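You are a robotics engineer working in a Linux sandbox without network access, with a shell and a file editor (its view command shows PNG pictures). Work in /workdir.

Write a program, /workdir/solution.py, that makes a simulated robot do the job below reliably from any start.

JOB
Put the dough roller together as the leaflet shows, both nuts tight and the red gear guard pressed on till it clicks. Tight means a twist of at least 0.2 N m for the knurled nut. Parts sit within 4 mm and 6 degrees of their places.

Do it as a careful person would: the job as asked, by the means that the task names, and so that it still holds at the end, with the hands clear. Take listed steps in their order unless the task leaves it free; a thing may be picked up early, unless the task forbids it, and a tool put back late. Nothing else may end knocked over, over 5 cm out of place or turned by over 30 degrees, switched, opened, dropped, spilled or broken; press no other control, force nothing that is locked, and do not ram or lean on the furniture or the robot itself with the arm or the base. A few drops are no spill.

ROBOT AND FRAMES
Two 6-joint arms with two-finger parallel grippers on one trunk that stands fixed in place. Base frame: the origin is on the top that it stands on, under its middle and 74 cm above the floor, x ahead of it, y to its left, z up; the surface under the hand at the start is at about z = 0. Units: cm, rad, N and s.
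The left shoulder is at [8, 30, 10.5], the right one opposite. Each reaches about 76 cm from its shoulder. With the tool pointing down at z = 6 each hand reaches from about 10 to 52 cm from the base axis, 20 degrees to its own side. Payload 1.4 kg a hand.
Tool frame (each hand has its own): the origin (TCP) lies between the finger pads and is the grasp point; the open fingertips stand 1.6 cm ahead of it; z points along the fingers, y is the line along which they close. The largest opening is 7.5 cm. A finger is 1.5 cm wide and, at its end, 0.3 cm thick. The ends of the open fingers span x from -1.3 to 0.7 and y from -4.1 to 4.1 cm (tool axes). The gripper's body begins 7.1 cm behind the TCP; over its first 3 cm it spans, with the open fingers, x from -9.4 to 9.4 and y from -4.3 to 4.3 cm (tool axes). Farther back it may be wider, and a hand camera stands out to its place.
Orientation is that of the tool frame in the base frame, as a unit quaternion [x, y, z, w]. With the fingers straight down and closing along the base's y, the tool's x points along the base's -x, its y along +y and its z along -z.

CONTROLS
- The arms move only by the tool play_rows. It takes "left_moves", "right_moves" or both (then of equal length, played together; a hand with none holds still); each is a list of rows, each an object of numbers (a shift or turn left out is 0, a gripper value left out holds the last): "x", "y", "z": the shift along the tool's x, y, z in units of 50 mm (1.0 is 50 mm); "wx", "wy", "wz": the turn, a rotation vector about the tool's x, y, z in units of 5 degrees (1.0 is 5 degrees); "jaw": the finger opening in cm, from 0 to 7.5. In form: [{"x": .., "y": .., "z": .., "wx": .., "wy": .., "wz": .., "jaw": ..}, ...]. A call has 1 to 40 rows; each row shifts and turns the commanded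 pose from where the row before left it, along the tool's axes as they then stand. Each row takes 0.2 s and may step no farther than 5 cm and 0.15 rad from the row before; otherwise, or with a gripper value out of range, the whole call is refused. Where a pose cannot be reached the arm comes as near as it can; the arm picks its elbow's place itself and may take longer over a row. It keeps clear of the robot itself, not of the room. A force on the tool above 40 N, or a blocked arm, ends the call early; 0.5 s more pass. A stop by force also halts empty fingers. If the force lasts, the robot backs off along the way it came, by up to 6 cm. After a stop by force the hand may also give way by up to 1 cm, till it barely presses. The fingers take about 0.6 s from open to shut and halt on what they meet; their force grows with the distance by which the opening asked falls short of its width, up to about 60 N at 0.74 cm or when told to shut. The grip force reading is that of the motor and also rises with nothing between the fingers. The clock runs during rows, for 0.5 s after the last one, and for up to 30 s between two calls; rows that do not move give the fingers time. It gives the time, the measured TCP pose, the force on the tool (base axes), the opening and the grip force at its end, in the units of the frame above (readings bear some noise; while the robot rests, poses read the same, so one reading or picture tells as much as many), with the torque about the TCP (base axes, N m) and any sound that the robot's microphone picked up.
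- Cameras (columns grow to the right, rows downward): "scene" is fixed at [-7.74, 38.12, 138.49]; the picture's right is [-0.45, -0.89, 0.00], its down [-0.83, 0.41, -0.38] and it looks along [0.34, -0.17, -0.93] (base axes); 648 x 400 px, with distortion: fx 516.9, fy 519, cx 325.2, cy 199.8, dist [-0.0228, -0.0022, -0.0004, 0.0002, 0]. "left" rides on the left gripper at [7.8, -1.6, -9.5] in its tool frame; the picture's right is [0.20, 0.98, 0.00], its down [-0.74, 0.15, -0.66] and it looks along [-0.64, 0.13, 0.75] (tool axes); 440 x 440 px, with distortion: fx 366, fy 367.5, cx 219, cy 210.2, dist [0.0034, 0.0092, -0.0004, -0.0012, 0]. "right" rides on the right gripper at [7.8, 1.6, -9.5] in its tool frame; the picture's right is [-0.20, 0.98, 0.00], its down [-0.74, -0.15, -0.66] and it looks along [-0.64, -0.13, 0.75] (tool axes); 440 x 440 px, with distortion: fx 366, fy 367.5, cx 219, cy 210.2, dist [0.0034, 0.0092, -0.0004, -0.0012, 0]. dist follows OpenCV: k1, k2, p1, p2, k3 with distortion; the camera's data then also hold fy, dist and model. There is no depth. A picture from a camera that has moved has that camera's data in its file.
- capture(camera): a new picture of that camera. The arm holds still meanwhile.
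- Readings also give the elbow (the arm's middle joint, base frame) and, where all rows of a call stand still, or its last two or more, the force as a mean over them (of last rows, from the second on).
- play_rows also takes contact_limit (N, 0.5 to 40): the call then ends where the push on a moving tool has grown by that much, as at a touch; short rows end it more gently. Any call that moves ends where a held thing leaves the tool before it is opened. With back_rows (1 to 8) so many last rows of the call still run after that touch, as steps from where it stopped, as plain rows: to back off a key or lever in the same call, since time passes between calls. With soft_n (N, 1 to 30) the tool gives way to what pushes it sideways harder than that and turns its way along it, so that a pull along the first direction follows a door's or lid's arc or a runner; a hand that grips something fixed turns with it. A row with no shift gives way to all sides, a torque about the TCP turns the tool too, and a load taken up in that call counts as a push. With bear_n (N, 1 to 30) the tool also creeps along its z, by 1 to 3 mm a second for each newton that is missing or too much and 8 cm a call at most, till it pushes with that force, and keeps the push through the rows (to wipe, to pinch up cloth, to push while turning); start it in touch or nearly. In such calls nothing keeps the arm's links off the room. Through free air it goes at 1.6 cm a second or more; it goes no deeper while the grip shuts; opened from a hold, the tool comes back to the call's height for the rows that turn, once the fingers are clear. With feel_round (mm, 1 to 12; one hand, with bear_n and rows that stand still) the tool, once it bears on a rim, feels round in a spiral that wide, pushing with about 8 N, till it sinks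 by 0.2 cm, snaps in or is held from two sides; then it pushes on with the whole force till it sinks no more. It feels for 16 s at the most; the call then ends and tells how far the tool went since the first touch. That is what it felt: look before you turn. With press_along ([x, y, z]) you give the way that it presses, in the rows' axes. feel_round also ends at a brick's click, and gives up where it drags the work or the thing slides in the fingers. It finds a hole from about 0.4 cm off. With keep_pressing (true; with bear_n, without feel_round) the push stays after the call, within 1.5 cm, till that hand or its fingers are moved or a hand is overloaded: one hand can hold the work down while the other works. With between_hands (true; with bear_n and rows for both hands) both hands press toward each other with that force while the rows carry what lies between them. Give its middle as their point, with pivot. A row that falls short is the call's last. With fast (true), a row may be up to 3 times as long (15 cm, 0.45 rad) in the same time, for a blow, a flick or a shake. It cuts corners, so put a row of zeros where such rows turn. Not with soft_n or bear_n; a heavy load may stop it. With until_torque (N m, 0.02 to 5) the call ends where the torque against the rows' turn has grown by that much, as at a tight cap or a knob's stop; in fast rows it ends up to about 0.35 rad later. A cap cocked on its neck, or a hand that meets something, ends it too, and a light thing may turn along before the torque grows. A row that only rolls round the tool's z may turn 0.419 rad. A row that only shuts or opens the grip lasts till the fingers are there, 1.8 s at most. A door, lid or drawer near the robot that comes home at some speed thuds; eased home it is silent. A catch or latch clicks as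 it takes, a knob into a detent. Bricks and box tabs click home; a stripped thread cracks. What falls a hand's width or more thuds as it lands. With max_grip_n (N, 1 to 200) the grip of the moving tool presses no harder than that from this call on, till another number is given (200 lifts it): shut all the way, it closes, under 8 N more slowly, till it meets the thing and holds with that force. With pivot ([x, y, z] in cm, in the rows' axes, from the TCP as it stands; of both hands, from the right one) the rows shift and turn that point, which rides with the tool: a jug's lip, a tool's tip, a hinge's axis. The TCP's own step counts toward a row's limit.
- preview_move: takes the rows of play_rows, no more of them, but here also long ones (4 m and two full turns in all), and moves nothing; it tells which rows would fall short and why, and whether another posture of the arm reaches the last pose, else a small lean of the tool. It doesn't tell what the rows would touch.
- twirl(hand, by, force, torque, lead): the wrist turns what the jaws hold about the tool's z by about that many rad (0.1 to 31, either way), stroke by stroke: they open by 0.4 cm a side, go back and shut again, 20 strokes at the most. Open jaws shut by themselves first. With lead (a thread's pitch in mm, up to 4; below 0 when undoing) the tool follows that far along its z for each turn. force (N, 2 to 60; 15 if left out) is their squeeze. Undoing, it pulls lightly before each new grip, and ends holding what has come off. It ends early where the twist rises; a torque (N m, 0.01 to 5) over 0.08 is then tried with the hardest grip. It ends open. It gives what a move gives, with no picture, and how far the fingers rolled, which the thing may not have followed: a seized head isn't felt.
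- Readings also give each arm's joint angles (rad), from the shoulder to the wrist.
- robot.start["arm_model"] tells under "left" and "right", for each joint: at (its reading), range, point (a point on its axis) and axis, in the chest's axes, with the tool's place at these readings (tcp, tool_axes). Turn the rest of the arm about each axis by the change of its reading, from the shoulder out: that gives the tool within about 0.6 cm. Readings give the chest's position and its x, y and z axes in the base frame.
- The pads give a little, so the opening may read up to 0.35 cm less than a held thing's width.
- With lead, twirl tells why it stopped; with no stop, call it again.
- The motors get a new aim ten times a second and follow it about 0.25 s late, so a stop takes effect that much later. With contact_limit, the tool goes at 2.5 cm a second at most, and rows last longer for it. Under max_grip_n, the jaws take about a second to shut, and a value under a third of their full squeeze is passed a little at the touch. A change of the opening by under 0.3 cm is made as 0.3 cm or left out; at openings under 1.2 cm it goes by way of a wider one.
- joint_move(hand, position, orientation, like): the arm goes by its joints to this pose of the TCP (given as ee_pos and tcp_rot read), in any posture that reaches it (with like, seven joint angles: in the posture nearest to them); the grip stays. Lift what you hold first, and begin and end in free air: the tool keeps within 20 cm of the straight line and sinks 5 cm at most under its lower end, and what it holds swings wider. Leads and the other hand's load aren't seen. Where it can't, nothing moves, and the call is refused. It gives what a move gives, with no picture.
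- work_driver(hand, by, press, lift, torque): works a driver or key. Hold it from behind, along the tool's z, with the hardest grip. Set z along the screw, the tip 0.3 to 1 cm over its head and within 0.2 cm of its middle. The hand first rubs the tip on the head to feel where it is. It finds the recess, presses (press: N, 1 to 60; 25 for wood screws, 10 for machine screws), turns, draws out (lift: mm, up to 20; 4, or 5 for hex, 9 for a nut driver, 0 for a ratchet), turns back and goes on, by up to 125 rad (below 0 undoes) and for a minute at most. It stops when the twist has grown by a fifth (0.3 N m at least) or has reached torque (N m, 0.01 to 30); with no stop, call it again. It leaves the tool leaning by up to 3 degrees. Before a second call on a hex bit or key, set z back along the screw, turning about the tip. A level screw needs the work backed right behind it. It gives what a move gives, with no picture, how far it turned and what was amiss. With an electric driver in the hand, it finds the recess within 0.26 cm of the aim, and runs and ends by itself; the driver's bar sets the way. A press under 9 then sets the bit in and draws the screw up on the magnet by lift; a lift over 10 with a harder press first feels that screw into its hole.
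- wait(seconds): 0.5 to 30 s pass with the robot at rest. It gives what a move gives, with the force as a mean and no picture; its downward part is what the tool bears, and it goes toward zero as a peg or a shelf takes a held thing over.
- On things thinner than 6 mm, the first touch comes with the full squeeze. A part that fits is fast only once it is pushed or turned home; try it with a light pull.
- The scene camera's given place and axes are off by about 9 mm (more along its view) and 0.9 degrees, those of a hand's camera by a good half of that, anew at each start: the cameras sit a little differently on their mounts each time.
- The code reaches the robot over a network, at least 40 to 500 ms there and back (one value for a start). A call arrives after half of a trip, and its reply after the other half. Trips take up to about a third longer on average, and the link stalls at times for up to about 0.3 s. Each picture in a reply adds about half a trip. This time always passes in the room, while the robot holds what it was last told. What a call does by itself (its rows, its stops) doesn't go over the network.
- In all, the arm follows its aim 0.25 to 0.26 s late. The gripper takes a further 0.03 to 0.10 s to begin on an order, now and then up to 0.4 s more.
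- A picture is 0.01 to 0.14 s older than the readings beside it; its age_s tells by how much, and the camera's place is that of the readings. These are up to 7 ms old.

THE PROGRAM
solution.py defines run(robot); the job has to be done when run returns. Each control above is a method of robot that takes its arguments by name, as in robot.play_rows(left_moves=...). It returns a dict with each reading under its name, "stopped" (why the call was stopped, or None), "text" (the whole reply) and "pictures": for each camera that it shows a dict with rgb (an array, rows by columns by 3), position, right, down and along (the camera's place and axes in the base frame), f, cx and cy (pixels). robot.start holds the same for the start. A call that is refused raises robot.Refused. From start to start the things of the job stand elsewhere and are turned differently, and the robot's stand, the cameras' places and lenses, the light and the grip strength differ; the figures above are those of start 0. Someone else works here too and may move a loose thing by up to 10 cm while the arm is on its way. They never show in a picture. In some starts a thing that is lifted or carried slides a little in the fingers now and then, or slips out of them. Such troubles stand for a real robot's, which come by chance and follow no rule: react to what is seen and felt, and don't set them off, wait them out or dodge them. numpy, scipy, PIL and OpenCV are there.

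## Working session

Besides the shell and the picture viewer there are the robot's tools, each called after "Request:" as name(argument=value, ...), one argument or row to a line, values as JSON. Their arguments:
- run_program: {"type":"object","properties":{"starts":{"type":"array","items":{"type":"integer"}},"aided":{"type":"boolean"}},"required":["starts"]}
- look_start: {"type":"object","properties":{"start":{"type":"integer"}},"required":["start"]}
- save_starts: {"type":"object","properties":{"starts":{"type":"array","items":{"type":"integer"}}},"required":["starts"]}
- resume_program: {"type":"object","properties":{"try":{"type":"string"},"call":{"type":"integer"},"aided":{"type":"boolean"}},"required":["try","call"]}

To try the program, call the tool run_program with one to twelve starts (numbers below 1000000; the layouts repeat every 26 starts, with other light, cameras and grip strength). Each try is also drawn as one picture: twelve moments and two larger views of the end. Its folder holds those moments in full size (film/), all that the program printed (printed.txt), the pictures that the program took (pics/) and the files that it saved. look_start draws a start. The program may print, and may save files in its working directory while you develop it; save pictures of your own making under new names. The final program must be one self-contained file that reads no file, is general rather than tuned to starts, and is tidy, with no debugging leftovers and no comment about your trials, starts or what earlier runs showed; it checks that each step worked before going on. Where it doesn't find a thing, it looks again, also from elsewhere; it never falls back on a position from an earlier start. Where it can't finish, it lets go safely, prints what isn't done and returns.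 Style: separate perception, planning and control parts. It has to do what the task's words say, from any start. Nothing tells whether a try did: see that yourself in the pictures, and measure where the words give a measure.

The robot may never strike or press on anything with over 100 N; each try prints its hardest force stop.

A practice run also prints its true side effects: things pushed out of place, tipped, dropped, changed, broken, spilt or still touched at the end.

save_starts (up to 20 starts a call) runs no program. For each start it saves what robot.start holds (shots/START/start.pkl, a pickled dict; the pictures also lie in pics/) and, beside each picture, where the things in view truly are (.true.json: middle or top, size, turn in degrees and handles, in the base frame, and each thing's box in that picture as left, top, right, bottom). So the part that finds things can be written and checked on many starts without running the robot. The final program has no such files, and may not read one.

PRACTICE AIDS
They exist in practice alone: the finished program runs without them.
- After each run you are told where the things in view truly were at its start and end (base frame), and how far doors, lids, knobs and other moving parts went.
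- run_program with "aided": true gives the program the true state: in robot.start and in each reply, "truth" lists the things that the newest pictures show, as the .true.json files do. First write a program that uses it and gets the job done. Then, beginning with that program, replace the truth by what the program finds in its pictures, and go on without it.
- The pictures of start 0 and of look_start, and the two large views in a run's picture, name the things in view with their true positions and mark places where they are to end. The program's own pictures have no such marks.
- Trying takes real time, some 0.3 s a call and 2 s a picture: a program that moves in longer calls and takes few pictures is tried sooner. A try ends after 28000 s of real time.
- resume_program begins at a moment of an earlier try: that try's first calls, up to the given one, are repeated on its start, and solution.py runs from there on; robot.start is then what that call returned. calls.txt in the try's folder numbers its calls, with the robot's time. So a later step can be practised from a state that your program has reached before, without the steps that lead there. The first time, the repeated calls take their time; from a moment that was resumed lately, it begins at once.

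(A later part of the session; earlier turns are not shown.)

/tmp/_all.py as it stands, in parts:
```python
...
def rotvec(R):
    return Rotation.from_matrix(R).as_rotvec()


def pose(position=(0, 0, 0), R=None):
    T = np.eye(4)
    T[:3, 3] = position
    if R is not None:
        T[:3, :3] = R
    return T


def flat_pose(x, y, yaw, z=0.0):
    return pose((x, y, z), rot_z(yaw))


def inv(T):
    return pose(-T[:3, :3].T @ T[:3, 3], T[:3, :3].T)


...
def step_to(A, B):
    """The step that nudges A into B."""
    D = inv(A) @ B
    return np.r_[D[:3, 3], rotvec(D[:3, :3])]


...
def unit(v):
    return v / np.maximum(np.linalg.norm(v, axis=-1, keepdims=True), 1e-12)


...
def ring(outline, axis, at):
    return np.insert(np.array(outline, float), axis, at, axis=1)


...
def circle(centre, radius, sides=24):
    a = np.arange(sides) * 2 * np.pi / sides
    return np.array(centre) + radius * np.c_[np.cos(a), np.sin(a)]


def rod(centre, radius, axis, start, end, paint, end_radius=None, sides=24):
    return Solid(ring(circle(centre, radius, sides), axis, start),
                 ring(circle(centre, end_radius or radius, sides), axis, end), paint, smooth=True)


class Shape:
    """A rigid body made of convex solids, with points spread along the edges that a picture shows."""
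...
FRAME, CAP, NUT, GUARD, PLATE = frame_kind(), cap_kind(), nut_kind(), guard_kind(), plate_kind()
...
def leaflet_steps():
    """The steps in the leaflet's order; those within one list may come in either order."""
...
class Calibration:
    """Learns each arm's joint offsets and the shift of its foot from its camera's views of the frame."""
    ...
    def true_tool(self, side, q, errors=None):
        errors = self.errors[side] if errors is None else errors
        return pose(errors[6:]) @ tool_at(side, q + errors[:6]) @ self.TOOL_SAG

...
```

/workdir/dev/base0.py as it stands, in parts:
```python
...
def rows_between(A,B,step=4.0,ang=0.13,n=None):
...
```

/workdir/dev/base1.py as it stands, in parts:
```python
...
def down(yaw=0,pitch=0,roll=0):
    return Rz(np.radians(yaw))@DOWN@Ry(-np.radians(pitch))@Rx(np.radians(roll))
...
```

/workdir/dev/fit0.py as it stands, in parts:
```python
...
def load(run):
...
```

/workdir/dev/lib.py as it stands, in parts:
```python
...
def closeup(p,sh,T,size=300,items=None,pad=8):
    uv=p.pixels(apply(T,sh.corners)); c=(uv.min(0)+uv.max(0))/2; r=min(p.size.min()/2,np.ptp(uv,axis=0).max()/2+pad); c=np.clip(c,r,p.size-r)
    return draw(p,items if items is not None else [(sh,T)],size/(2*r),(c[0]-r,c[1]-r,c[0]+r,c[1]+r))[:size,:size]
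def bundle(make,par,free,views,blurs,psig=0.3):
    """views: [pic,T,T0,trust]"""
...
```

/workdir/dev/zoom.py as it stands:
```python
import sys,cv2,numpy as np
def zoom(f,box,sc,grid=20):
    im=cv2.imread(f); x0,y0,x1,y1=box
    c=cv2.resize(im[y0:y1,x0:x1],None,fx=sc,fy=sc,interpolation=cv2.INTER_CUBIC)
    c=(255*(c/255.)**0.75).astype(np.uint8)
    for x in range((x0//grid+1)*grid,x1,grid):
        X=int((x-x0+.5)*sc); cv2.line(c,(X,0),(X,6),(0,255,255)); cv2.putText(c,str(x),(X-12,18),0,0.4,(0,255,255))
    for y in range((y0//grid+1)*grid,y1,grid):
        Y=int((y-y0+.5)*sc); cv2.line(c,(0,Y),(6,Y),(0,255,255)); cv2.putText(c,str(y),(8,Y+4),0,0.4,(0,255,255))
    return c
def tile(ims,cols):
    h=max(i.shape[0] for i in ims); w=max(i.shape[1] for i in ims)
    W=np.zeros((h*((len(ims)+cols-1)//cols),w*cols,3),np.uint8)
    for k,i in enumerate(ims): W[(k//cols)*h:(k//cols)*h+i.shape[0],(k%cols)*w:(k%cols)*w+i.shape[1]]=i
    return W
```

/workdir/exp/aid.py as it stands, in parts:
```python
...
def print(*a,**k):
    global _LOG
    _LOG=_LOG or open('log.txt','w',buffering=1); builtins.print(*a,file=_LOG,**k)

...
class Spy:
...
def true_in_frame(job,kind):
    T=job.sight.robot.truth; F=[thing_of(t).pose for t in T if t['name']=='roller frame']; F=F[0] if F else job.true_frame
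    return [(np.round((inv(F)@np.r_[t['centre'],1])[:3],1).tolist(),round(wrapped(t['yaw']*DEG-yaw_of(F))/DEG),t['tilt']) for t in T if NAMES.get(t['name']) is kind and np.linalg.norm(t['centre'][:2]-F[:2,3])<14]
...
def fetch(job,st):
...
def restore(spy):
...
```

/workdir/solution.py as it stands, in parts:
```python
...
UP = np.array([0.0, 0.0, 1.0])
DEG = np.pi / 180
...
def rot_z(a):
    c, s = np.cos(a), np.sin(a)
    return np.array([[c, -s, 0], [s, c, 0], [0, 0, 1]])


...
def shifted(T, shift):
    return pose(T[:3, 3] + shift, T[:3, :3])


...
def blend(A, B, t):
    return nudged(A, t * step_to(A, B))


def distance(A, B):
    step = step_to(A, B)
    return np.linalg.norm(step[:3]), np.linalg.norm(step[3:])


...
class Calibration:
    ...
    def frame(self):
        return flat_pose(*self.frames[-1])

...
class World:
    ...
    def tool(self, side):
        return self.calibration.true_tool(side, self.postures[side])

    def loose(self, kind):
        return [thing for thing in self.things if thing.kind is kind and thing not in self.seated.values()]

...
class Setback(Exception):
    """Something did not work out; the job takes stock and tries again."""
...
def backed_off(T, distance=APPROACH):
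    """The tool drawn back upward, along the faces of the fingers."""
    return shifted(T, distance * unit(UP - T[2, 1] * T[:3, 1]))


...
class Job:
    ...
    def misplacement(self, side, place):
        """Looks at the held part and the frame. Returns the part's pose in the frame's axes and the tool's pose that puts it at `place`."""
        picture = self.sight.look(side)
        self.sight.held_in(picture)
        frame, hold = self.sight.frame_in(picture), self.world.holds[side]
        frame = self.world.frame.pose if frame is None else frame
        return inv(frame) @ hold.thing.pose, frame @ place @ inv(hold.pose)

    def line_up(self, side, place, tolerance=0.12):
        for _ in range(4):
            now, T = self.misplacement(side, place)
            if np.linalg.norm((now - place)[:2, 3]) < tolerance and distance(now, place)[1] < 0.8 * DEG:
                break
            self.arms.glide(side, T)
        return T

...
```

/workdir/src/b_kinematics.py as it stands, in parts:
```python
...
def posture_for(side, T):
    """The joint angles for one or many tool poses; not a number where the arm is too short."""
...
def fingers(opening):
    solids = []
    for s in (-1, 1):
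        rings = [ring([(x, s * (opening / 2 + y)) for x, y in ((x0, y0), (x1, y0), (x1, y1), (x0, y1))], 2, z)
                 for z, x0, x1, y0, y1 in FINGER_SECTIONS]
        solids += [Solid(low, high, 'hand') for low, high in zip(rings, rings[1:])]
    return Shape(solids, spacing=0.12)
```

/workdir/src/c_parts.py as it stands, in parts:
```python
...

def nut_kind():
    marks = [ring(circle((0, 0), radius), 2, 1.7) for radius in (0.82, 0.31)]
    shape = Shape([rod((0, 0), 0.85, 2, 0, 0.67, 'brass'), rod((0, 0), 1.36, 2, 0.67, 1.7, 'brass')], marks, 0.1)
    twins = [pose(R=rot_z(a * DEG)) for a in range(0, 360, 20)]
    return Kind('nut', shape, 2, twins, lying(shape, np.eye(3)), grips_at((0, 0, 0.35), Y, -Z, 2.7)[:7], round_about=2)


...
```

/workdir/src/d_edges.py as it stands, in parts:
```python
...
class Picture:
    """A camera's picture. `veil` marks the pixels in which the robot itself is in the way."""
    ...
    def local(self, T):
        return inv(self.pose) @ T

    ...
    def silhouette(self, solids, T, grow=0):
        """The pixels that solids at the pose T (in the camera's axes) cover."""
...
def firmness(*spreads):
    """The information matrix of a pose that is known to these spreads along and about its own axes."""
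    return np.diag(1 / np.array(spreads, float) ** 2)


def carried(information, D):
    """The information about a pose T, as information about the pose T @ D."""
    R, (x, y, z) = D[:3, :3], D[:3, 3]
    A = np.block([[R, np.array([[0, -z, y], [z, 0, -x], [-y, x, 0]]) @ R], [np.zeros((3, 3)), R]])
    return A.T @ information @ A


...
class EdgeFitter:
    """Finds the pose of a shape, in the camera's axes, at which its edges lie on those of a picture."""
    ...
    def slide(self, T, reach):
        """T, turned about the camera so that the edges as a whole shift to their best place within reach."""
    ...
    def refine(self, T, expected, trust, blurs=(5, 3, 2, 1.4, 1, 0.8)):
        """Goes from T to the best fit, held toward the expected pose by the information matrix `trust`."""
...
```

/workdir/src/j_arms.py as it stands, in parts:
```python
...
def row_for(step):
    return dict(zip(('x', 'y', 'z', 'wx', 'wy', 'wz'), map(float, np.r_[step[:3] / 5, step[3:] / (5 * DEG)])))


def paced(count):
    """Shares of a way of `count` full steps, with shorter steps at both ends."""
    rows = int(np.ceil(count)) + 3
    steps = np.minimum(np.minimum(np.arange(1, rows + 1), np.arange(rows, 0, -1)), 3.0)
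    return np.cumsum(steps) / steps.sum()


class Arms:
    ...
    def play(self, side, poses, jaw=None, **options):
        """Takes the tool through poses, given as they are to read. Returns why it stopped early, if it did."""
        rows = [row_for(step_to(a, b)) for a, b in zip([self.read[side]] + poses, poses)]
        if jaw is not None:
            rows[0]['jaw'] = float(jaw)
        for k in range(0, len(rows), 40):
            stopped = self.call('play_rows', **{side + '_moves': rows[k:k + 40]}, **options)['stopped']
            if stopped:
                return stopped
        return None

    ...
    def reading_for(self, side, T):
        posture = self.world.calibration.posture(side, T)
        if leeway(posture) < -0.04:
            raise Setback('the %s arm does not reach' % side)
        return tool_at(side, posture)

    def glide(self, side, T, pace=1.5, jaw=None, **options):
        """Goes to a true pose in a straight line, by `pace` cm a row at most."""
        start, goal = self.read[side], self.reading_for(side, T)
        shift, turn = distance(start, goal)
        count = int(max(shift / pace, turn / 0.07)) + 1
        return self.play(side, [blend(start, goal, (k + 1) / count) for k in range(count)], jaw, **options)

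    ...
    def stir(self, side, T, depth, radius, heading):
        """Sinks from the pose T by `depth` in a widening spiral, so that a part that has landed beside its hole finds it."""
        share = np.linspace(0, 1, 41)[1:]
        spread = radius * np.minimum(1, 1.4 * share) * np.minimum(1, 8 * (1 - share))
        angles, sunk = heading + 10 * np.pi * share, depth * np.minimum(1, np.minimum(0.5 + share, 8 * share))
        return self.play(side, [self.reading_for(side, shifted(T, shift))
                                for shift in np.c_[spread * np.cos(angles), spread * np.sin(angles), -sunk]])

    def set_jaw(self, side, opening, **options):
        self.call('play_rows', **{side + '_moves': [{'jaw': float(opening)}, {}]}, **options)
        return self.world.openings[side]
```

View /tmp/m.png

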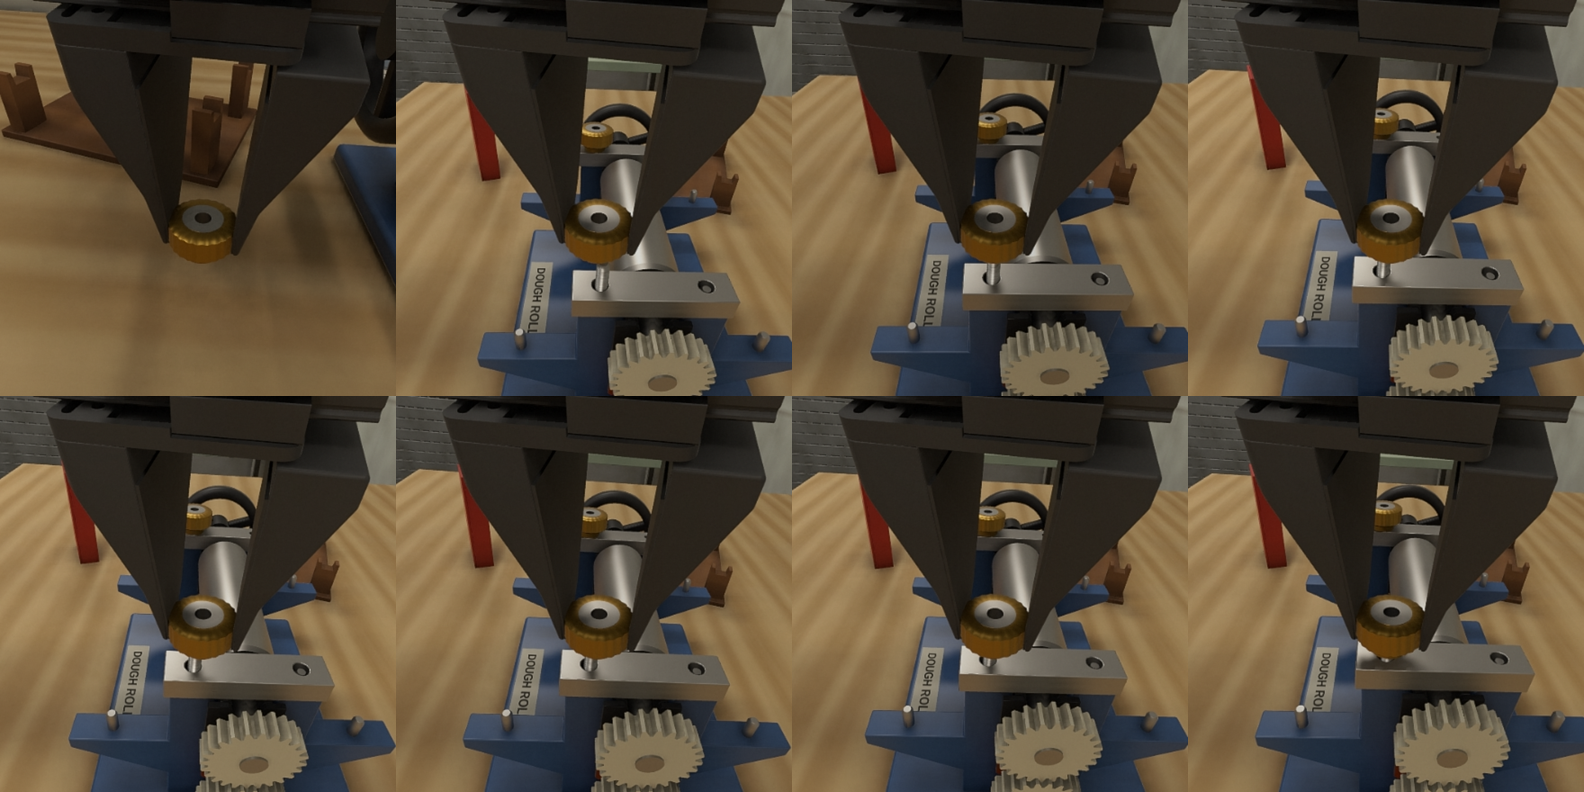

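```bash
cd /workdir && cat >> dev/lib.py <<'EOF'
def loadpic(f):
    from PIL import Image
    d=json.load(open(f[:-4]+'.json')); d=d.get('camera',d); d['rgb']=np.array(Image.open(f).convert('RGB')); return Picture(d)
def brief(T): return np.r_[T[:3,3],np.degrees(rotvec(T[:3,:3]))]
EOF
cat runs/018_start15/pics/423_left.json; cat > dev/n1.py <<'EOF'
from lib import *
st=pickle.load(open('/workdir/runs/018_start15/state_374.pkl','rb')); M=st['mounts']['left']; H=st['holds']['left'][1]
print(brief(M),brief(H)); ims=[]
for n in (420,423,427,434,440,448,454,458):
    p=loadpic(f'/workdir/runs/018_start15/pics/{n}_left.png'); p.veil=p.silhouette(fingers(2.6).solids,inv(M),3)
    f=EdgeFitter(p,NUT.shape); T=inv(M)@H; trust=carried(firmness(0.4,0.05,0.3,0.01,0.1,0.01),H)
    fit=f.refine(T,T,trust,(3,2,1.4,1,.8)); print(n,round(fit.support,2),brief(M@fit.pose),np.sqrt(np.diag(np.linalg.inv(fit.information+trust)))[:3])
    ims.append(closeup(p,NUT.shape,fit.pose,380,pad=10))
cv2.imwrite('/tmp/m.png',np.vstack([np.hstack([i[::-1,::-1] for i in ims[k:k+4]]) for k in (0,4)]))
EOF
cd dev && python n1.py
```

```text
{"position": [31.78, 12.15, 24.82], "right": [-0.9951, 0.0361, -0.0918], "down": [-0.0479, 0.6368, 0.7696], "along": [0.0862, 0.7702, -0.632], "f": 366.0, "cx": 219.0, "cy": 210.2, "fy": 367.5, "dist": [0.0034, 0.0092, -0.0004, -0.0012, 0], "model": "radial", "age_s": 0.039}[  8.058  -1.523  -9.743 -34.38  -27.707  74.691] [   0.475   -0.011    1.994 -178.725    0.1     20.421]
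420 0.74 [   0.486   -0.013    1.983 -178.686    0.156   20.592] [0.065 0.018 0.049]
423 0.65 [   0.44    -0.008    2.015 -179.035    0.103   18.471] [0.066 0.019 0.051]
427 0.62 [   0.443   -0.009    2.024 -178.902    0.128   19.001] [0.07  0.019 0.053]
434 0.6 [   0.584   -0.03     1.895 -178.446    0.139   22.941] [0.079 0.02  0.055]
440 0.59 [   0.558   -0.027    1.919 -178.484    0.151   22.557] [0.078 0.02  0.055]
448 0.6 [   0.595   -0.032    1.846 -178.525    0.136   22.849] [0.079 0.02  0.055]
454 0.6 [  0.591  -0.03    1.834 178.431  -0.118 -23.012] [0.079 0.019 0.054]
458 0.6 [  0.581  -0.021   1.845 177.848  -0.075 -27.239] [0.083 0.019 0.052]
```

View /tmp/m.png

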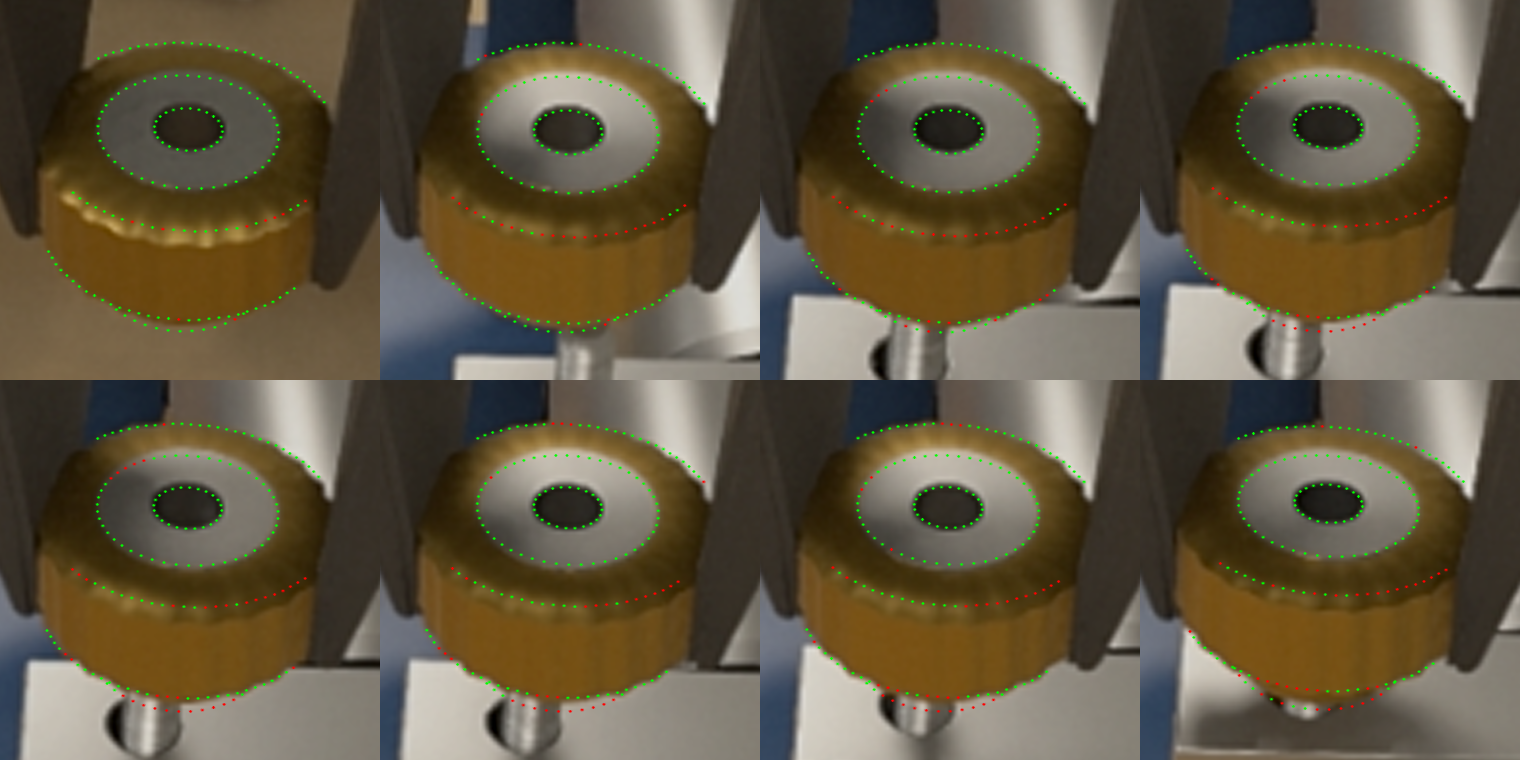

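```bash
cd /workdir && cat dev/c5.py dev/m_parts.py | cut -c1-260; cat dev/c6.py | head -30 | cut -c1-220
```

```text
from c1 import *
import importlib
D=pickle.load(open('/tmp/cal.pkl','rb')); V={}
for run in RUNS:
    P,M=prep(run); C=Calibration(); O=[o for o in D if o['run']==run]; C.frame_is_near(O[0]['F']); E=[]; t0=time.time()
    for o in O:
        q=posture_for(o['h'],o['tool']); E.append(distance(C.true_tool(o['h'],q)@o['mount']@o['fit']['pose']@C.PIVOT,C.frame@C.PIVOT))
        C.add(o['h'],q,o['mount']@o['fit']['pose'],o['fit']['information'])
    G=O[0]['F']@inv(C.frame); print(run,np.array(E)[:,0].round(2),step_to(C.frame,O[0]['F']).round(2)[[0,1,5]],round(time.time()-t0,1))
    for p in P:
        if p.hand=='scene': continue
        p.pose=G@C.true_tool(p.hand,posture_for(p.hand,meas(p.read,p.hand)))@p.mount
        for t in p.truth:
            c=apply(inv(p.pose),t['centre']); uv=p.pixels(c)
            if c[2]<(24 if 'roll' not in t['name'] else 32) and p.shows(uv,40): V.setdefault(t['name'],[]).append((dict(rgb=p.rgb,f=p.focal[0],fy=p.focal[1],cx=p.centre[0],cy=p.centre[1],dist=p.lens,position=p.pose[:3,3],right=p.pose[:3,0],down=p.pose[:3,1],al
print({k:len(v) for k,v in V.items()}); pickle.dump(V,open('/tmp/partviews.pkl','wb'))
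from fit0 import *
def bearing(p,like=None):
    g=type('P',(),p); S=[]
    for xs,w in (((-g.x,-g.xi),g.y),((-g.xi,g.xi),g.yi),((g.xi,g.x),g.y)):
        S.append(box(xs,(-w,w),(0,g.zf),'b'))
        for s in (-1,1): S.append(prism([(s*g.s,g.zf),(s*w,g.zf),(s*w,g.h),(s*g.cy,g.h),(s*g.s,g.cz)],0,*xs,'b'))
    return Shape(S,spacing=.1,like=like)
def cap(p,like=None):
    g=type('P',(),p)
    return Shape([box((-g.x,g.x),(-g.y,g.y),(0,g.h),'s')],[ring(circle((0,g.y1),g.r1,16),2,g.h),ring(circle((0,g.y2),g.r2,16),2,g.h)],.1,like)
def plate(p,like=None):
    g=type('P',(),p)
    return Shape([box((-g.x,g.x),(-g.y,g.y),(0,g.t),'w')]+[box((s*g.r0,s*g.r1),(-g.ry,g.ry),(g.t,g.h),'w') for s in(-1,1)],[ring(circle((s*g.hx,g.hy),g.r,16),2,g.t) for s in(-1,1)],.15,like)
def nut(p,like=None):
    g=type('P',(),p)
    return Shape([rod((0,0),g.rb,2,0,g.z0,'b'),rod((0,0),g.r,2,g.z0,g.z1,'b'),rod((0,0),g.r,2,g.z1,g.h,'b',g.rt)],[ring(circle((0,0),r),2,g.h) for r in(g.ri,g.rh)],.1,like)
def guard(p,like=None):
    g=type('P',(),p)
    return Shape([box((g.x-g.t,g.x),(-g.y,g.y),(0,g.h),'r'),box((-g.x,g.x),(-g.y,g.y),(g.h-g.tt,g.h),'r')]+[box((-g.x,g.x),(s*g.y,s*(g.y-g.ts)),(0,g.h),'r') for s in(-1,1)],spacing=.15,like=like)
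def rolls(p,like=None):
    g=type('P',(),p); S=[box((-g.bx,g.bx),(-g.by,g.by),(0,g.bz),'w')]
    for s,x0 in ((-1,g.e0),(1,g.w1)):
        c=(s*g.dy,g.z)
        S+=[rod(c,g.r,0,-g.l,g.l,'s'),rod(c,g.ra,0,x0,g.g0,'s',sides=16),rod(c,g.rg,0,g.g0,g.g1,'s')]
        for u in (-1,1): S+=[box((u*g.px-g.pt,u*g.px+g.pt),(c[0]+v*g.pi,c[0]+v*g.po),(g.bz,g.pz),'w') for v in(-1,1)]+[box((u*g.px-g.pt,u*g.px+g.pt),(c[0]-g.pi,c[0]+g.pi),(g.bz,g.z-.5),'w')]
    S+=[rod((g.dy,g.z),g.rw,0,g.w0,g.w1,'k')]
    return Shape(S,spacing=.2,like=like)
def do(name,make,par,fixed,pics,Tw,R=45,sigs=(4,3,2,2,1.5,1,1,.8),show=(0,1,2),minsup=.5):
    sh=make(par); V=[]
    for p in pics:
        W=Tw(p) if callable(Tw) else Tw
        if W is None or len(visible(p,sh,inv(p.T)@W))<60: continue
        T=coarse(p,sh,inv(p.T)@W,R); T,s=fit(p,sh,T,(5,4,3,2),prior=(1,1,1,.05,.05,.05))
        if s>minsup: V.append([p,T])
    print('==',name,len(V)); bundle(make,par,[k for k in par if k not in fixed],V,sigs,prior=(1,1,1,.05,.05,.05)); sh=make(par); out=[]
    for k in show:
        p,T=V[k%len(V)]; uv=p.px(apply(T,sh.corners)); c=(uv.min(0)+uv.max(0))/2; r=min(220,np.ptp(uv,axis=0).max()/2+8); c=np.clip(c,r,440-r)
        out.append(draw(p,[(sh,T)],390/(2*r),(c[0]-r,c[1]-r,c[0]+r,c[1]+r)))
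    return out
def truth(name,near):
    def f(p):
        t=[t for t in p.truth if t['name']==name]
        if not t: return None
        t=min(t,key=lambda t:np.linalg.norm(np.array(t['centre'][:2])-near))
        return flat_pose(*t['centre'][:2],t['yaw']*DEG) if np.linalg.norm(np.array(t['centre'][:2])-near)<11 else None
    return f
if __name__=='__main__':
    P7=[p for p in load(7) if p.hand!='scene'];P8=[p for p in load(8) if p.hand!='scene'];P9=[p for p in load(9) if p.hand!='scene']; I=[]
    I+=do('short',bearing,dict(x=1.2,xi=.85,y=1.8,yi=1.25,zf=1.0,s=.65,cy=.95,cz=2.0,h=2.4),['y'],P8[12:20],truth('short bearing',(23,-23.6)),show=(1,))
    I+=do('tall',bearing,dict(x=1.2,xi=.85,y=1.8,yi=1.25,zf=2.8,s=.65,cy=.95,cz=3.8,h=4.2),['y'],P9[8:],truth('tall bearing',(15,0)),show=(0,1,3),minsup=.3)
    I+=do('cap',cap,dict(x=.9,y=3.8,h=1.2,y1=2.5,y2=-2.5,r1=.36,r2=.36),['y'],P7[35:41],truth('bearing cap',(31,-13)),show=(1,))
    I+=do('plate',plate,dict(x=8,y=2.5,t=.5,r0=5.6,r1=5.9,ry=2.49,h=1.8,hx=7.1,hy=0,r=.36),['x'],P7[30:35],truth('feed plate',(56,12)),show=(3,))
    I+=do('nut',nut,dict(rb=.8,z0=.6,r=1.35,z1=1.45,h=1.7,rt=1.1,ri=.75,rh=.28),['r','h'],P7[21:30]+P7[:9],truth('knurled nut',(24,39)),show=(1,2))
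    I+=do('guard',guard,dict(x=1.25,y=2.8,h=11.9,t=.2,tt=.2,ts=.2),['h'],P8[-7:],truth('gear guard',(35,47)),show=(0,3,4),minsup=.3)
    I+=do('rolls',rolls,dict(bx=7.5,by=6,bz=.4,dy=4.5,z=4.6,r=1.8,l=5.5,ra=.55,e0=-8.5,g0=9.6,g1=10.6,rg=2,px=6.6,pt=.5,pi=.65,po=1.1,pz=4.8,rw=4,w0=-13,w1=-12),['z'],P7[9:21],flat_pose(49,41.1,-78*DEG),show=(0,3,5,7),sigs=(8,6,5,4,3,2,2,1.5,1,1),minsup=.3)
    cv2.imwrite('/tmp/a.png',tile(I,5))
from lib import *
V=pickle.load(open('/tmp/partviews.pkl','rb'))
def bearing(p,like=None):
    g=type('P',(),p); S=[]
    for xs,w in (((-g.x,-g.xi),g.y),((-g.xi,g.xi),g.yi),((g.xi,g.x),g.y)):
        S.append(box(xs,(-w,w),(g.z0,g.zf),'b'))
        for s in (-1,1): S.append(prism([(s*g.s,g.zf),(s*w,g.zf),(s*w,g.h),(s*g.cy,g.h),(s*g.s,g.cz)],0,*xs,'b'))
    return Shape(S,spacing=.1,like=like)
def cap(p,like=None):
    g=type('P',(),p)
    return Shape([box((-g.x,g.x),(-g.y,g.y),(g.z0,g.h),'s')],[ring(circle((0,s*g.y1),g.r1,16),2,g.h) for s in(-1,1)],.1,like)
def plate(p,like=None):
    g=type('P',(),p)
    return Shape([box((-g.x,g.x),(-g.y,g.y),(g.z0,g.t),'w')]+[box((s*g.r0,s*g.r1),(-g.y,g.y),(g.t,g.h),'w') for s in(-1,1)],[ring(circle((s*g.hx,0),g.r,16),2,g.t) for s in(-1,1)],.15,like)
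def nut(p,like=None):
    g=type('P',(),p)
    return Shape([rod((0,0),g.rb,2,0,g.z0,'b'),rod((0,0),g.r,2,g.z0,g.h,'b')],[ring(circle((0,0),r),2,g.h) for r in(g.ri,g.rh)],.1,like)
def guard(p,like=None):
    g=type('P',(),p)
    return Shape([box((g.x-g.t,g.x),(-g.y,g.y),(g.z0,g.h),'r'),box((-g.x,g.x),(-g.y,g.y),(g.h-g.t,g.h),'r')]+[box((-g.x,g.x),(s*g.y,s*(g.y-g.t)),(g.z0,g.h),'r') for s in(-1,1)],spacing=.15,like=like)
def roll(p,like=None):
    g=type('P',(),p); c=(0,0)
    S=[rod(c,g.r,0,-g.l,g.l,'s',sides=32),rod(c,g.ra,0,g.e0,g.g0,'s',sides=16),rod(c,g.rg,0,g.g0,g.g1,'s')]
    if 'rw' in p: S+=[rod(c,g.rw,0,g.w0,g.w1,'k',sides=32)]
    return Shape(S,spacing=.15,like=like)
def do(name,make,par,fixed,off=(0,0,0),show=(0,1),sigs=(2,1.5,1,1,.8,.8),minsup=.4):
    sh=make(par); W=[]
    for shot,veil,t,run,k in V[name]:
        if t['foot_top_z'][0]>.05 and 'roll' not in name or t['tilt']>0 and 'roll' not in name: continue
        p=Picture(shot); p.veil=veil; T0=p.local(flat_pose(*t['centre'][:2],t['yaw']*DEG)@pose(off)); f=EdgeFitter(p,sh); L=firmness(.25,.25,.08,.004,.004,.02)
```

```bash
cd /workdir/dev && cat > n2.py <<'EOF'
from lib import *
V=pickle.load(open('/tmp/partviews.pkl','rb'))['knurled nut']; ims=[]
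V=[v for v in V if v[2]['foot_top_z'][0]<.05]; V.sort(key=lambda v:-unit(np.array(v[2]['centre'])-v[0]['position'])[2]); print(len(V))
for shot,veil,t,run,k in V[:5]:
    p=Picture(shot); T=p.local(flat_pose(*t['centre'][:2],0)); ims.append(closeup(p,NUT.shape,T,300,items=[],pad=10)[::-1,::-1]); print(unit(np.array(t['centre'])-shot['position'])[2])
import glob
for f,c in (('018_start15/pics/423_left.png',(217,290)),('018_start15/pics/458_left.png',(216,303)),('018_start15/pics/407_left.png',(215,190)),('017_start15/pics/%s'%sorted(os.listdir('/workdir/runs/017_start15/pics'))[-7].replace('json','png'),(215,190)),('018_start15/pics/415_left.png',(215,130))):
    im=cv2.imread('/workdir/runs/'+f); r=30 if c[1]>250 else 60; ims.append(cv2.resize((255*(im[c[1]-r:c[1]+r,c[0]-r:c[0]+r]/255)**.8).astype(np.uint8),(300,300),interpolation=cv2.INTER_CUBIC)[::-1,::-1])
cv2.imwrite('/tmp/m.png',tile(ims,5))
EOF
python n2.py
```

```text
13
-0.6828064677626949
-0.7873050996019834
-0.7877475221562706
-0.814394715642612
-0.8330031707827936
```

View /tmp/m.png

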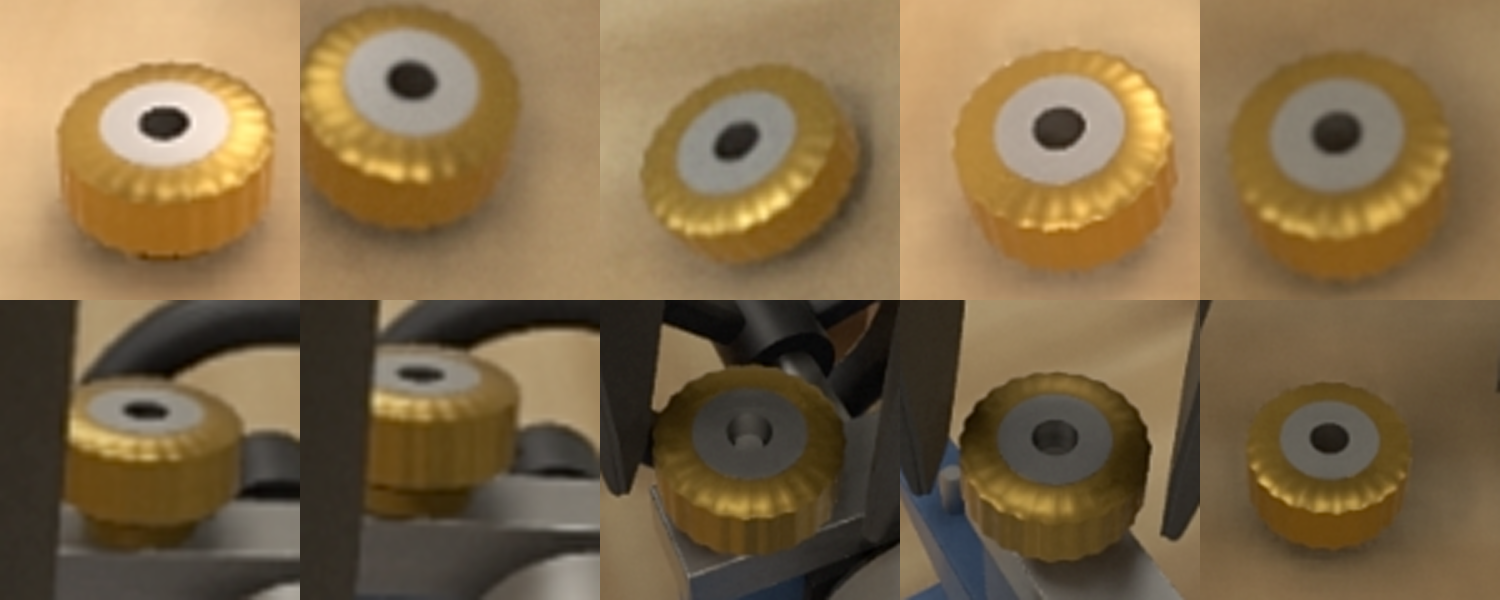

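```bash
cd /workdir/dev && sed -n 30,44p c6.py | cut -c1-250; cat > n3.py <<'EOF'
from lib import *
V=pickle.load(open('/tmp/partviews.pkl','rb'))['knurled nut']
def nut(p,like=None):
    g=type('P',(),p)
    return Shape([rod((0,0),g.rb,2,0,g.z0,'b'),rod((0,0),g.r,2,g.z0,g.z1,'b',sides=32)],[ring(circle((0,0),r),2,g.h) for r in(g.ri,g.rh)],.08,like)
par=dict(rb=.75,r=1.36,z0=.6,z1=1.62,h=1.7,ri=.81,rh=.31); W=[]; sh=nut(par)
for shot,veil,t,run,k in V:
    if t['foot_top_z'][0]>.05: continue
    p=Picture(shot); p.veil=veil; T0=p.local(flat_pose(*t['centre'][:2],0)); f=EdgeFitter(p,sh); L=firmness(.25,.25,.1,.004,.004,.02)
    fit=f.refine(f.slide(T0,12),T0,L); W.append([p,fit.pose,T0,L])
# views of the nut on its stud, placed by the frame
st=pickle.load(open('/workdir/runs/017_start15/state_351.pkl','rb')); M=st['mounts']['left']; C=Calibration(); vars(C).update(st['cal'])
import re
Z=[float(x) for x in re.findall(r'TRUE \[\(\[-7.\d, -2.\d, ([\d.]+)\]',open('/workdir/runs/017_start15/log.txt').read())]
fs=sorted(glob.glob('/workdir/runs/017_start15/pics/*left.png'))[-len(Z):]; zz=np.r_[np.linspace(13.78,13.22,len(Z)-1),13.2]-.85; print(Z)
for f,z in zip(fs,zz):
    p=loadpic(f); p.veil=p.silhouette(fingers(3.5).solids,inv(M),3); p.veil[385:]=1
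    p.pose=C.true_tool('left',posture_for('left',p.pose@inv(st['given']['left'])))@M; F=p.local(C.frame)
    scr=[(s.kind.shape,F@s.seat) for g in leaflet_steps()[:5] for s in g]
    ff=EdgeFitter(p,FRAME.shape,scr).refine(F,F,firmness(.4,.4,.4,.02,.02,.02)); T0=ff.pose@pose((-7.1,-2.5,z)); L=firmness(.15,.15,.1,.02,.02,.02)
    fit=EdgeFitter(p,sh).refine(T0,T0,L); W.append([p,fit.pose,T0,L]); print(round(ff.support,2),ff.count,step_to(F,ff.pose)[:3],step_to(T0,fit.pose)[:3])
bundle(nut,par,['r','z0','z1','ri','rh'],W,(2,1.5,1,1,.8,.8)); sh=nut(par)
print(np.array([step_to(w[2],w[1])[:3] for w in W]).T)
cv2.imwrite('/tmp/m.png',tile([closeup(w[0],sh,w[1],300)[::-1,::-1] for w in W[:5]+W[-9:-4]],5))
for name,s in (('old',NUT.shape),('new',sh)):
    E=[]
    for p,T,T0,L in W:
        fit=EdgeFitter(p,s).refine(T,T,firmness(1,1,1,.1,.1,.1)); E.append(np.linalg.norm(fit.pose[:3,3])-np.linalg.norm(T0[:3,3]))
    print(name,np.round(E,2))
EOF
python n3.py
```

```text
        p=Picture(shot); p.veil=veil; T0=p.local(flat_pose(*t['centre'][:2],t['yaw']*DEG)@pose(off)); f=EdgeFitter(p,sh); L=firmness(.25,.25,.08,.004,.004,.02)
        fit=f.refine(f.slide(T0,18),T0,L,(4,3,2))
        if fit.support>minsup: W.append([p,fit.pose,T0,L])
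    print('==',name,len(W)); bundle(make,par,[k for k in par if k not in fixed],W,sigs); sh=make(par); print('dev',np.array([step_to(w[2],w[1]) for w in W]).mean(0),np.array([step_to(w[2],w[1]) for w in W]).std(0))
    return [closeup(W[k%len(W)][0],sh,W[k%len(W)][1],320) for k in show]
I=[]
I+=do('short bearing',bearing,dict(z0=0,x=1.2,xi=.9,y=1.8,yi=1.25,zf=.96,s=.68,cy=.87,cz=2.05,h=2.4),['z0'])
I+=do('tall bearing',bearing,dict(z0=0,x=1.2,xi=.9,y=1.8,yi=1.25,zf=2.8,s=.68,cy=.87,cz=3.85,h=4.2),['z0'])
I+=do('bearing cap',cap,dict(z0=0,x=.9,y=3.8,h=1.2,y1=2.5,r1=.38),['z0'])
I+=do('feed plate',plate,dict(z0=0,x=8,y=2.5,t=.45,r0=5.44,r1=5.8,h=1.75,hx=7.1,r=.39),['z0'])
I+=do('knurled nut',nut,dict(rb=.8,z0=.7,r=1.35,h=1.7,ri=.81,rh=.31),[],show=(0,3,5))
I+=do('gear guard',guard,dict(z0=0,x=1.25,y=2.8,h=11.9,t=.25),['z0'],show=(0,))
I+=do('plain roll',roll,dict(r=2,l=5.68,ra=.6,e0=-8.7,g0=9.45,g1=10.4,rg=2.2),[],(-.85,0,4.6),show=(0,3,6))
I+=do('handwheel roll',roll,dict(r=2,l=5.68,ra=.6,e0=-11.7,g0=9.45,g1=10.4,rg=2.2,rw=3.95,w0=-12.7,w1=-11.7),['e0'],(1.4,0,4.6),show=(0,3,6))
cv2.imwrite('/tmp/a.png',tile(I,6))
[13.8, 13.7, 13.7, 13.6, 13.5, 13.5, 13.4, 13.3, 13.3, 13.2]
0.64 217 [ 0.118  0.01  -0.158] [-0.067 -0.075  0.237]
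0.63 238 [ 0.199  0.089 -0.063] [-0.071 -0.095  0.184]
0.62 230 [ 0.162  0.04  -0.148] [-0.054 -0.103  0.255]
0.61 234 [ 0.124  0.078 -0.058] [-0.062 -0.109  0.189]
0.64 222 [0.165 0.069 0.016] [-0.072 -0.058  0.138]
0.63 221 [ 0.177  0.07  -0.057] [-0.054 -0.085  0.202]
0.63 225 [ 0.117  0.096 -0.039] [-0.064 -0.091  0.179]
0.61 212 [ 0.084  0.042 -0.057] [0.035 0.082 0.265]
0.68 184 [ 0.039  0.052 -0.04 ] [0.028 0.073 0.247]
0.6 337 [-0.021 -0.049 -0.086] [-0.025  0.007  0.172]
r=1.394(0.003) z0=0.619(0.009) z1=1.569(0.005) ri=0.837(0.002) rh=0.327(0.004)
support [0.68 0.73 0.74 0.79] 23
[[-0.175 -0.277  0.088  0.291 -0.159 -0.145 -0.088 -0.672  0.037 -0.246 -0.193 -0.096 -0.449 -0.115 -0.123 -0.102 -0.113 -0.124 -0.103 -0.121 -0.013 -0.024 -0.121]
 [ 0.491  0.455 -0.244 -0.765  0.035  0.173  0.074  0.447  0.027  0.028 -0.019 -0.131  0.454 -0.168 -0.188 -0.196 -0.203 -0.158 -0.174 -0.188 -0.009 -0.019  0.047]
 [-0.09  -0.143  0.192  0.35  -0.104  0.034 -0.1    0.038 -0.096 -0.118 -0.118 -0.076  0.181  0.105  0.043  0.121  0.054 -0.003  0.072  0.035  0.134  0.116  0.03 ]]
old [-0.35 -0.46 -0.51 -0.56 -0.21 -0.46 -0.09 -0.61 -0.13 -0.37 -0.21 -0.31 -0.28 -0.28 -0.2  -0.31 -0.22 -0.19 -0.26 -0.21 -0.44 -0.41 -0.17]
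new [ 0.03 -0.04 -0.13 -0.23  0.21 -0.18  0.25 -0.24  0.22  0.04  0.11  0.    0.01  0.01  0.1   0.01  0.09  0.12  0.05  0.09 -0.14 -0.11  0.05]
```

View /tmp/m.png

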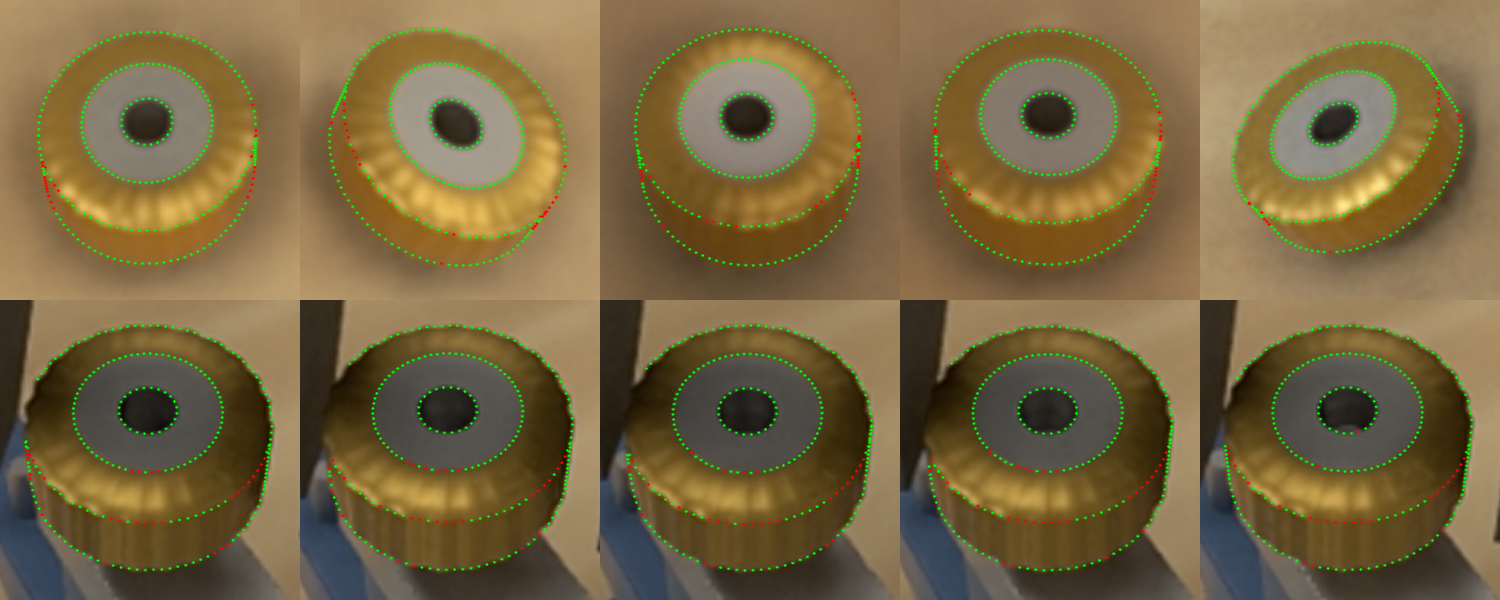

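```bash
cd /workdir && python - <<'EOF'
import re
p='src/c_parts.py'; s=open(p).read()
a=s.index("def nut_kind"); b=s.index("    twins = [pose(R=rot_z(a * DEG)) for a in range(0, 360, 20)]")
s=s[:a]+'''def nut_kind():
    solids = [rod((0, 0), 0.75, 2, 0, 0.62, 'brass'), rod((0, 0), 1.394, 2, 0.62, 1.57, 'brass', sides=32),
              rod((0, 0), 0.837, 2, 1.69, 1.7, 'steel')]
    shape = Shape(solids, [ring(circle((0, 0), 0.327), 2, 1.7)], 0.08)
'''+s[b:]
open(p,'w').write(s)
p='src/j_arms.py'; s=open(p).read()
s=s.replace('''        rows = [row_for(step_to(a, b)) for a, b in zip([self.read[side]] + poses, poses)]
''','''        rows = [row for a, b in zip([self.read[side]] + poses, poses) for row in rows_between(a, b)]
''')
s=s.replace('''def paced(count):''','''def rows_between(A, B):
    shift, turn = distance(A, B)
    poses = [blend(A, B, t) for t in np.linspace(0, 1, int(max(shift / 4.8, turn / 0.145)) + 2)]
    return [row_for(step_to(a, b)) for a, b in zip(poses, poses[1:])]


def paced(count):''')
s=s.replace('''    def set_jaw(''','''    def bear(self, side, poses, force, **options):
        """Goes through poses, given as they are to read, while it pushes straight down."""
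        return self.play(side, poses, bear_n=force, press_along=[float(v) for v in -self.read[side][2, :3]], **options)

    def set_jaw(''')
open(p,'w').write(s)
EOF
cat > exp/e15.py <<'EOF'
def spiral(radius,heading,n=40,turns=5):
    share=np.linspace(0,1,n+1)[1:]; spread=radius*np.minimum(1,1.4*share)*np.minimum(1,8*(1-share)); a=heading+2*turns*np.pi*share
    return np.c_[spread*np.cos(a),spread*np.sin(a),0*a]
def run(robot):
    spy=Spy(robot); job=restore(spy); w=job.world; A=job.arms; rng=np.random.default_rng(0)
    try:
        side='left'; st=FLAT[8]; nut=min(w.loose(NUT),key=lambda t:distance(t.pose,w.frame.pose@st.seat)[0]); w.seated[st]=nut
        A.set_jaw(side,3.5,max_grip_n=200); A.glide(side,backed_off(w.tool(side)))
        st=FLAT[9]; side,nut,seat=fetch(job,st); hold=w.holds[side]; gate=shifted(seat,st.gate); res={}
        for rep in range(6):
            a=rng.uniform(0,7); err=np.r_[np.cos(a),np.sin(a),0]*(0.12 if rep%2 else 0.22)
            for name in ('bear2','bear2big','feel','light'):
                T=shifted(job.line_up(side,gate,.2),err); A.glide(side,T); spy.loud=True
                if name[:4]=='bear': A.bear(side,[A.reading_for(side,shifted(T,s)) for s in spiral(.4 if name=='bear2' else .65,a)],2)
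                elif name=='feel': A.bear(side,[A.read[side]]*3,3,feel_round=4); print(A.reply['text'].split('chest axes')[-1][-330:])
                else: A.stir(side,T,.85,.45,a)
                spy.loud=False; now,_=job.misplacement(side,seat); h=now[2,3]-seat[2,3]; print('RESULT',name,round(h,2),true_in_frame(job,NUT)); res.setdefault(name,[]).append(round(h,2))
                if A.glide(side,shifted(w.tool(side),UP*(2.0-h))): raise Setback('stuck')
        print(res)
    except Exception: print(traceback.format_exc())
EOF
cat src/*.py exp/aid.py exp/e15.py > solution.py
```

```text
(no output)
```

Request:
resume_program(
  try="017_start15",
  call=359,
  aided=true,
)

```text
start 15: the program ran to its end; ended at 1206 s after 215 calls; force stops 0; side effects: roller nut1 is still touched; picture: runs/019_start15/film.png
truly, at the start (base frame, cm): roller frame middle [35.8, 28.1, 6.9], turned -91.0 degrees; short bearing middle [49.6, 18.3, 1.2], turned 85.0 degrees; tall bearing middle [16.2, -3.6, 2.1], turned 177.0 degrees; bearing cap middle [19.5, 15.3, 0.6], turned 4.0 degrees; short bearing middle [27.7, 8.9, 1.2], turned -82.0 degrees; tall bearing middle [22.7, 5.1, 2.1], turned 13.0 degrees; bearing cap middle [23.7, -14.9, 0.6], turned 136.0 degrees; plain roll middle [43.5, 54.8, 4.6], turned -107.0 degrees; handwheel roll middle [52.8, 54.3, 4.6], turned -107.0 degrees; feed plate middle [37.5, -16.9, 0.9], turned 157.0 degrees; feed plate middle [54.1, -6.1, 2.1], turned -76.0 degrees; knurled nut middle [34.4, 53.4, 0.9], turned -3.0 degrees; knurled nut middle [32.7, 48.5, 0.9], turned -89.0 degrees; gear guard middle [19.3, 53.8, 6.0], turned -160.0 degrees; rolling pin middle [66.6, -33.0, 2.8], turned 0.0 degrees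; roll rest middle [48.2, 54.4, 2.4], turned -107.0 degrees
truly, at the end (base frame, cm): roller frame middle [35.8, 28.0, 6.9], turned -91.0 degrees; short bearing middle [35.8, 22.1, 5.7], turned 89.0 degrees; bearing cap middle [35.8, 36.4, 11.8], turned 90.0 degrees; tall bearing middle [35.7, 22.1, 9.0], turned 89.0 degrees; bearing cap middle [35.7, 22.2, 11.8], turned -90.0 degrees; plain roll middle [35.9, 28.1, 6.1], turned -91.0 degrees; handwheel roll middle [35.9, 30.5, 10.3], turned -90.0 degrees; feed plate middle [37.5, -16.9, 0.9], turned 157.0 degrees; feed plate middle [54.1, -6.1, 2.1], turned -76.0 degrees; knurled nut middle [33.4, 36.4, 13.2], turned 147.0 degrees; knurled nut middle [33.3, 22.1, 15.2], turned 110.0 degrees; gear guard middle [19.3, 53.8, 6.0], turned -160.0 degrees; plate rest middle [47.2, -2.9, 0.6], turned -113.0 degrees; roll rest middle [47.9, 54.1, 2.4], turned -106.0 degrees; leaflet middle [71.3, 15.7, 13.3], turned -86.0 degrees
```

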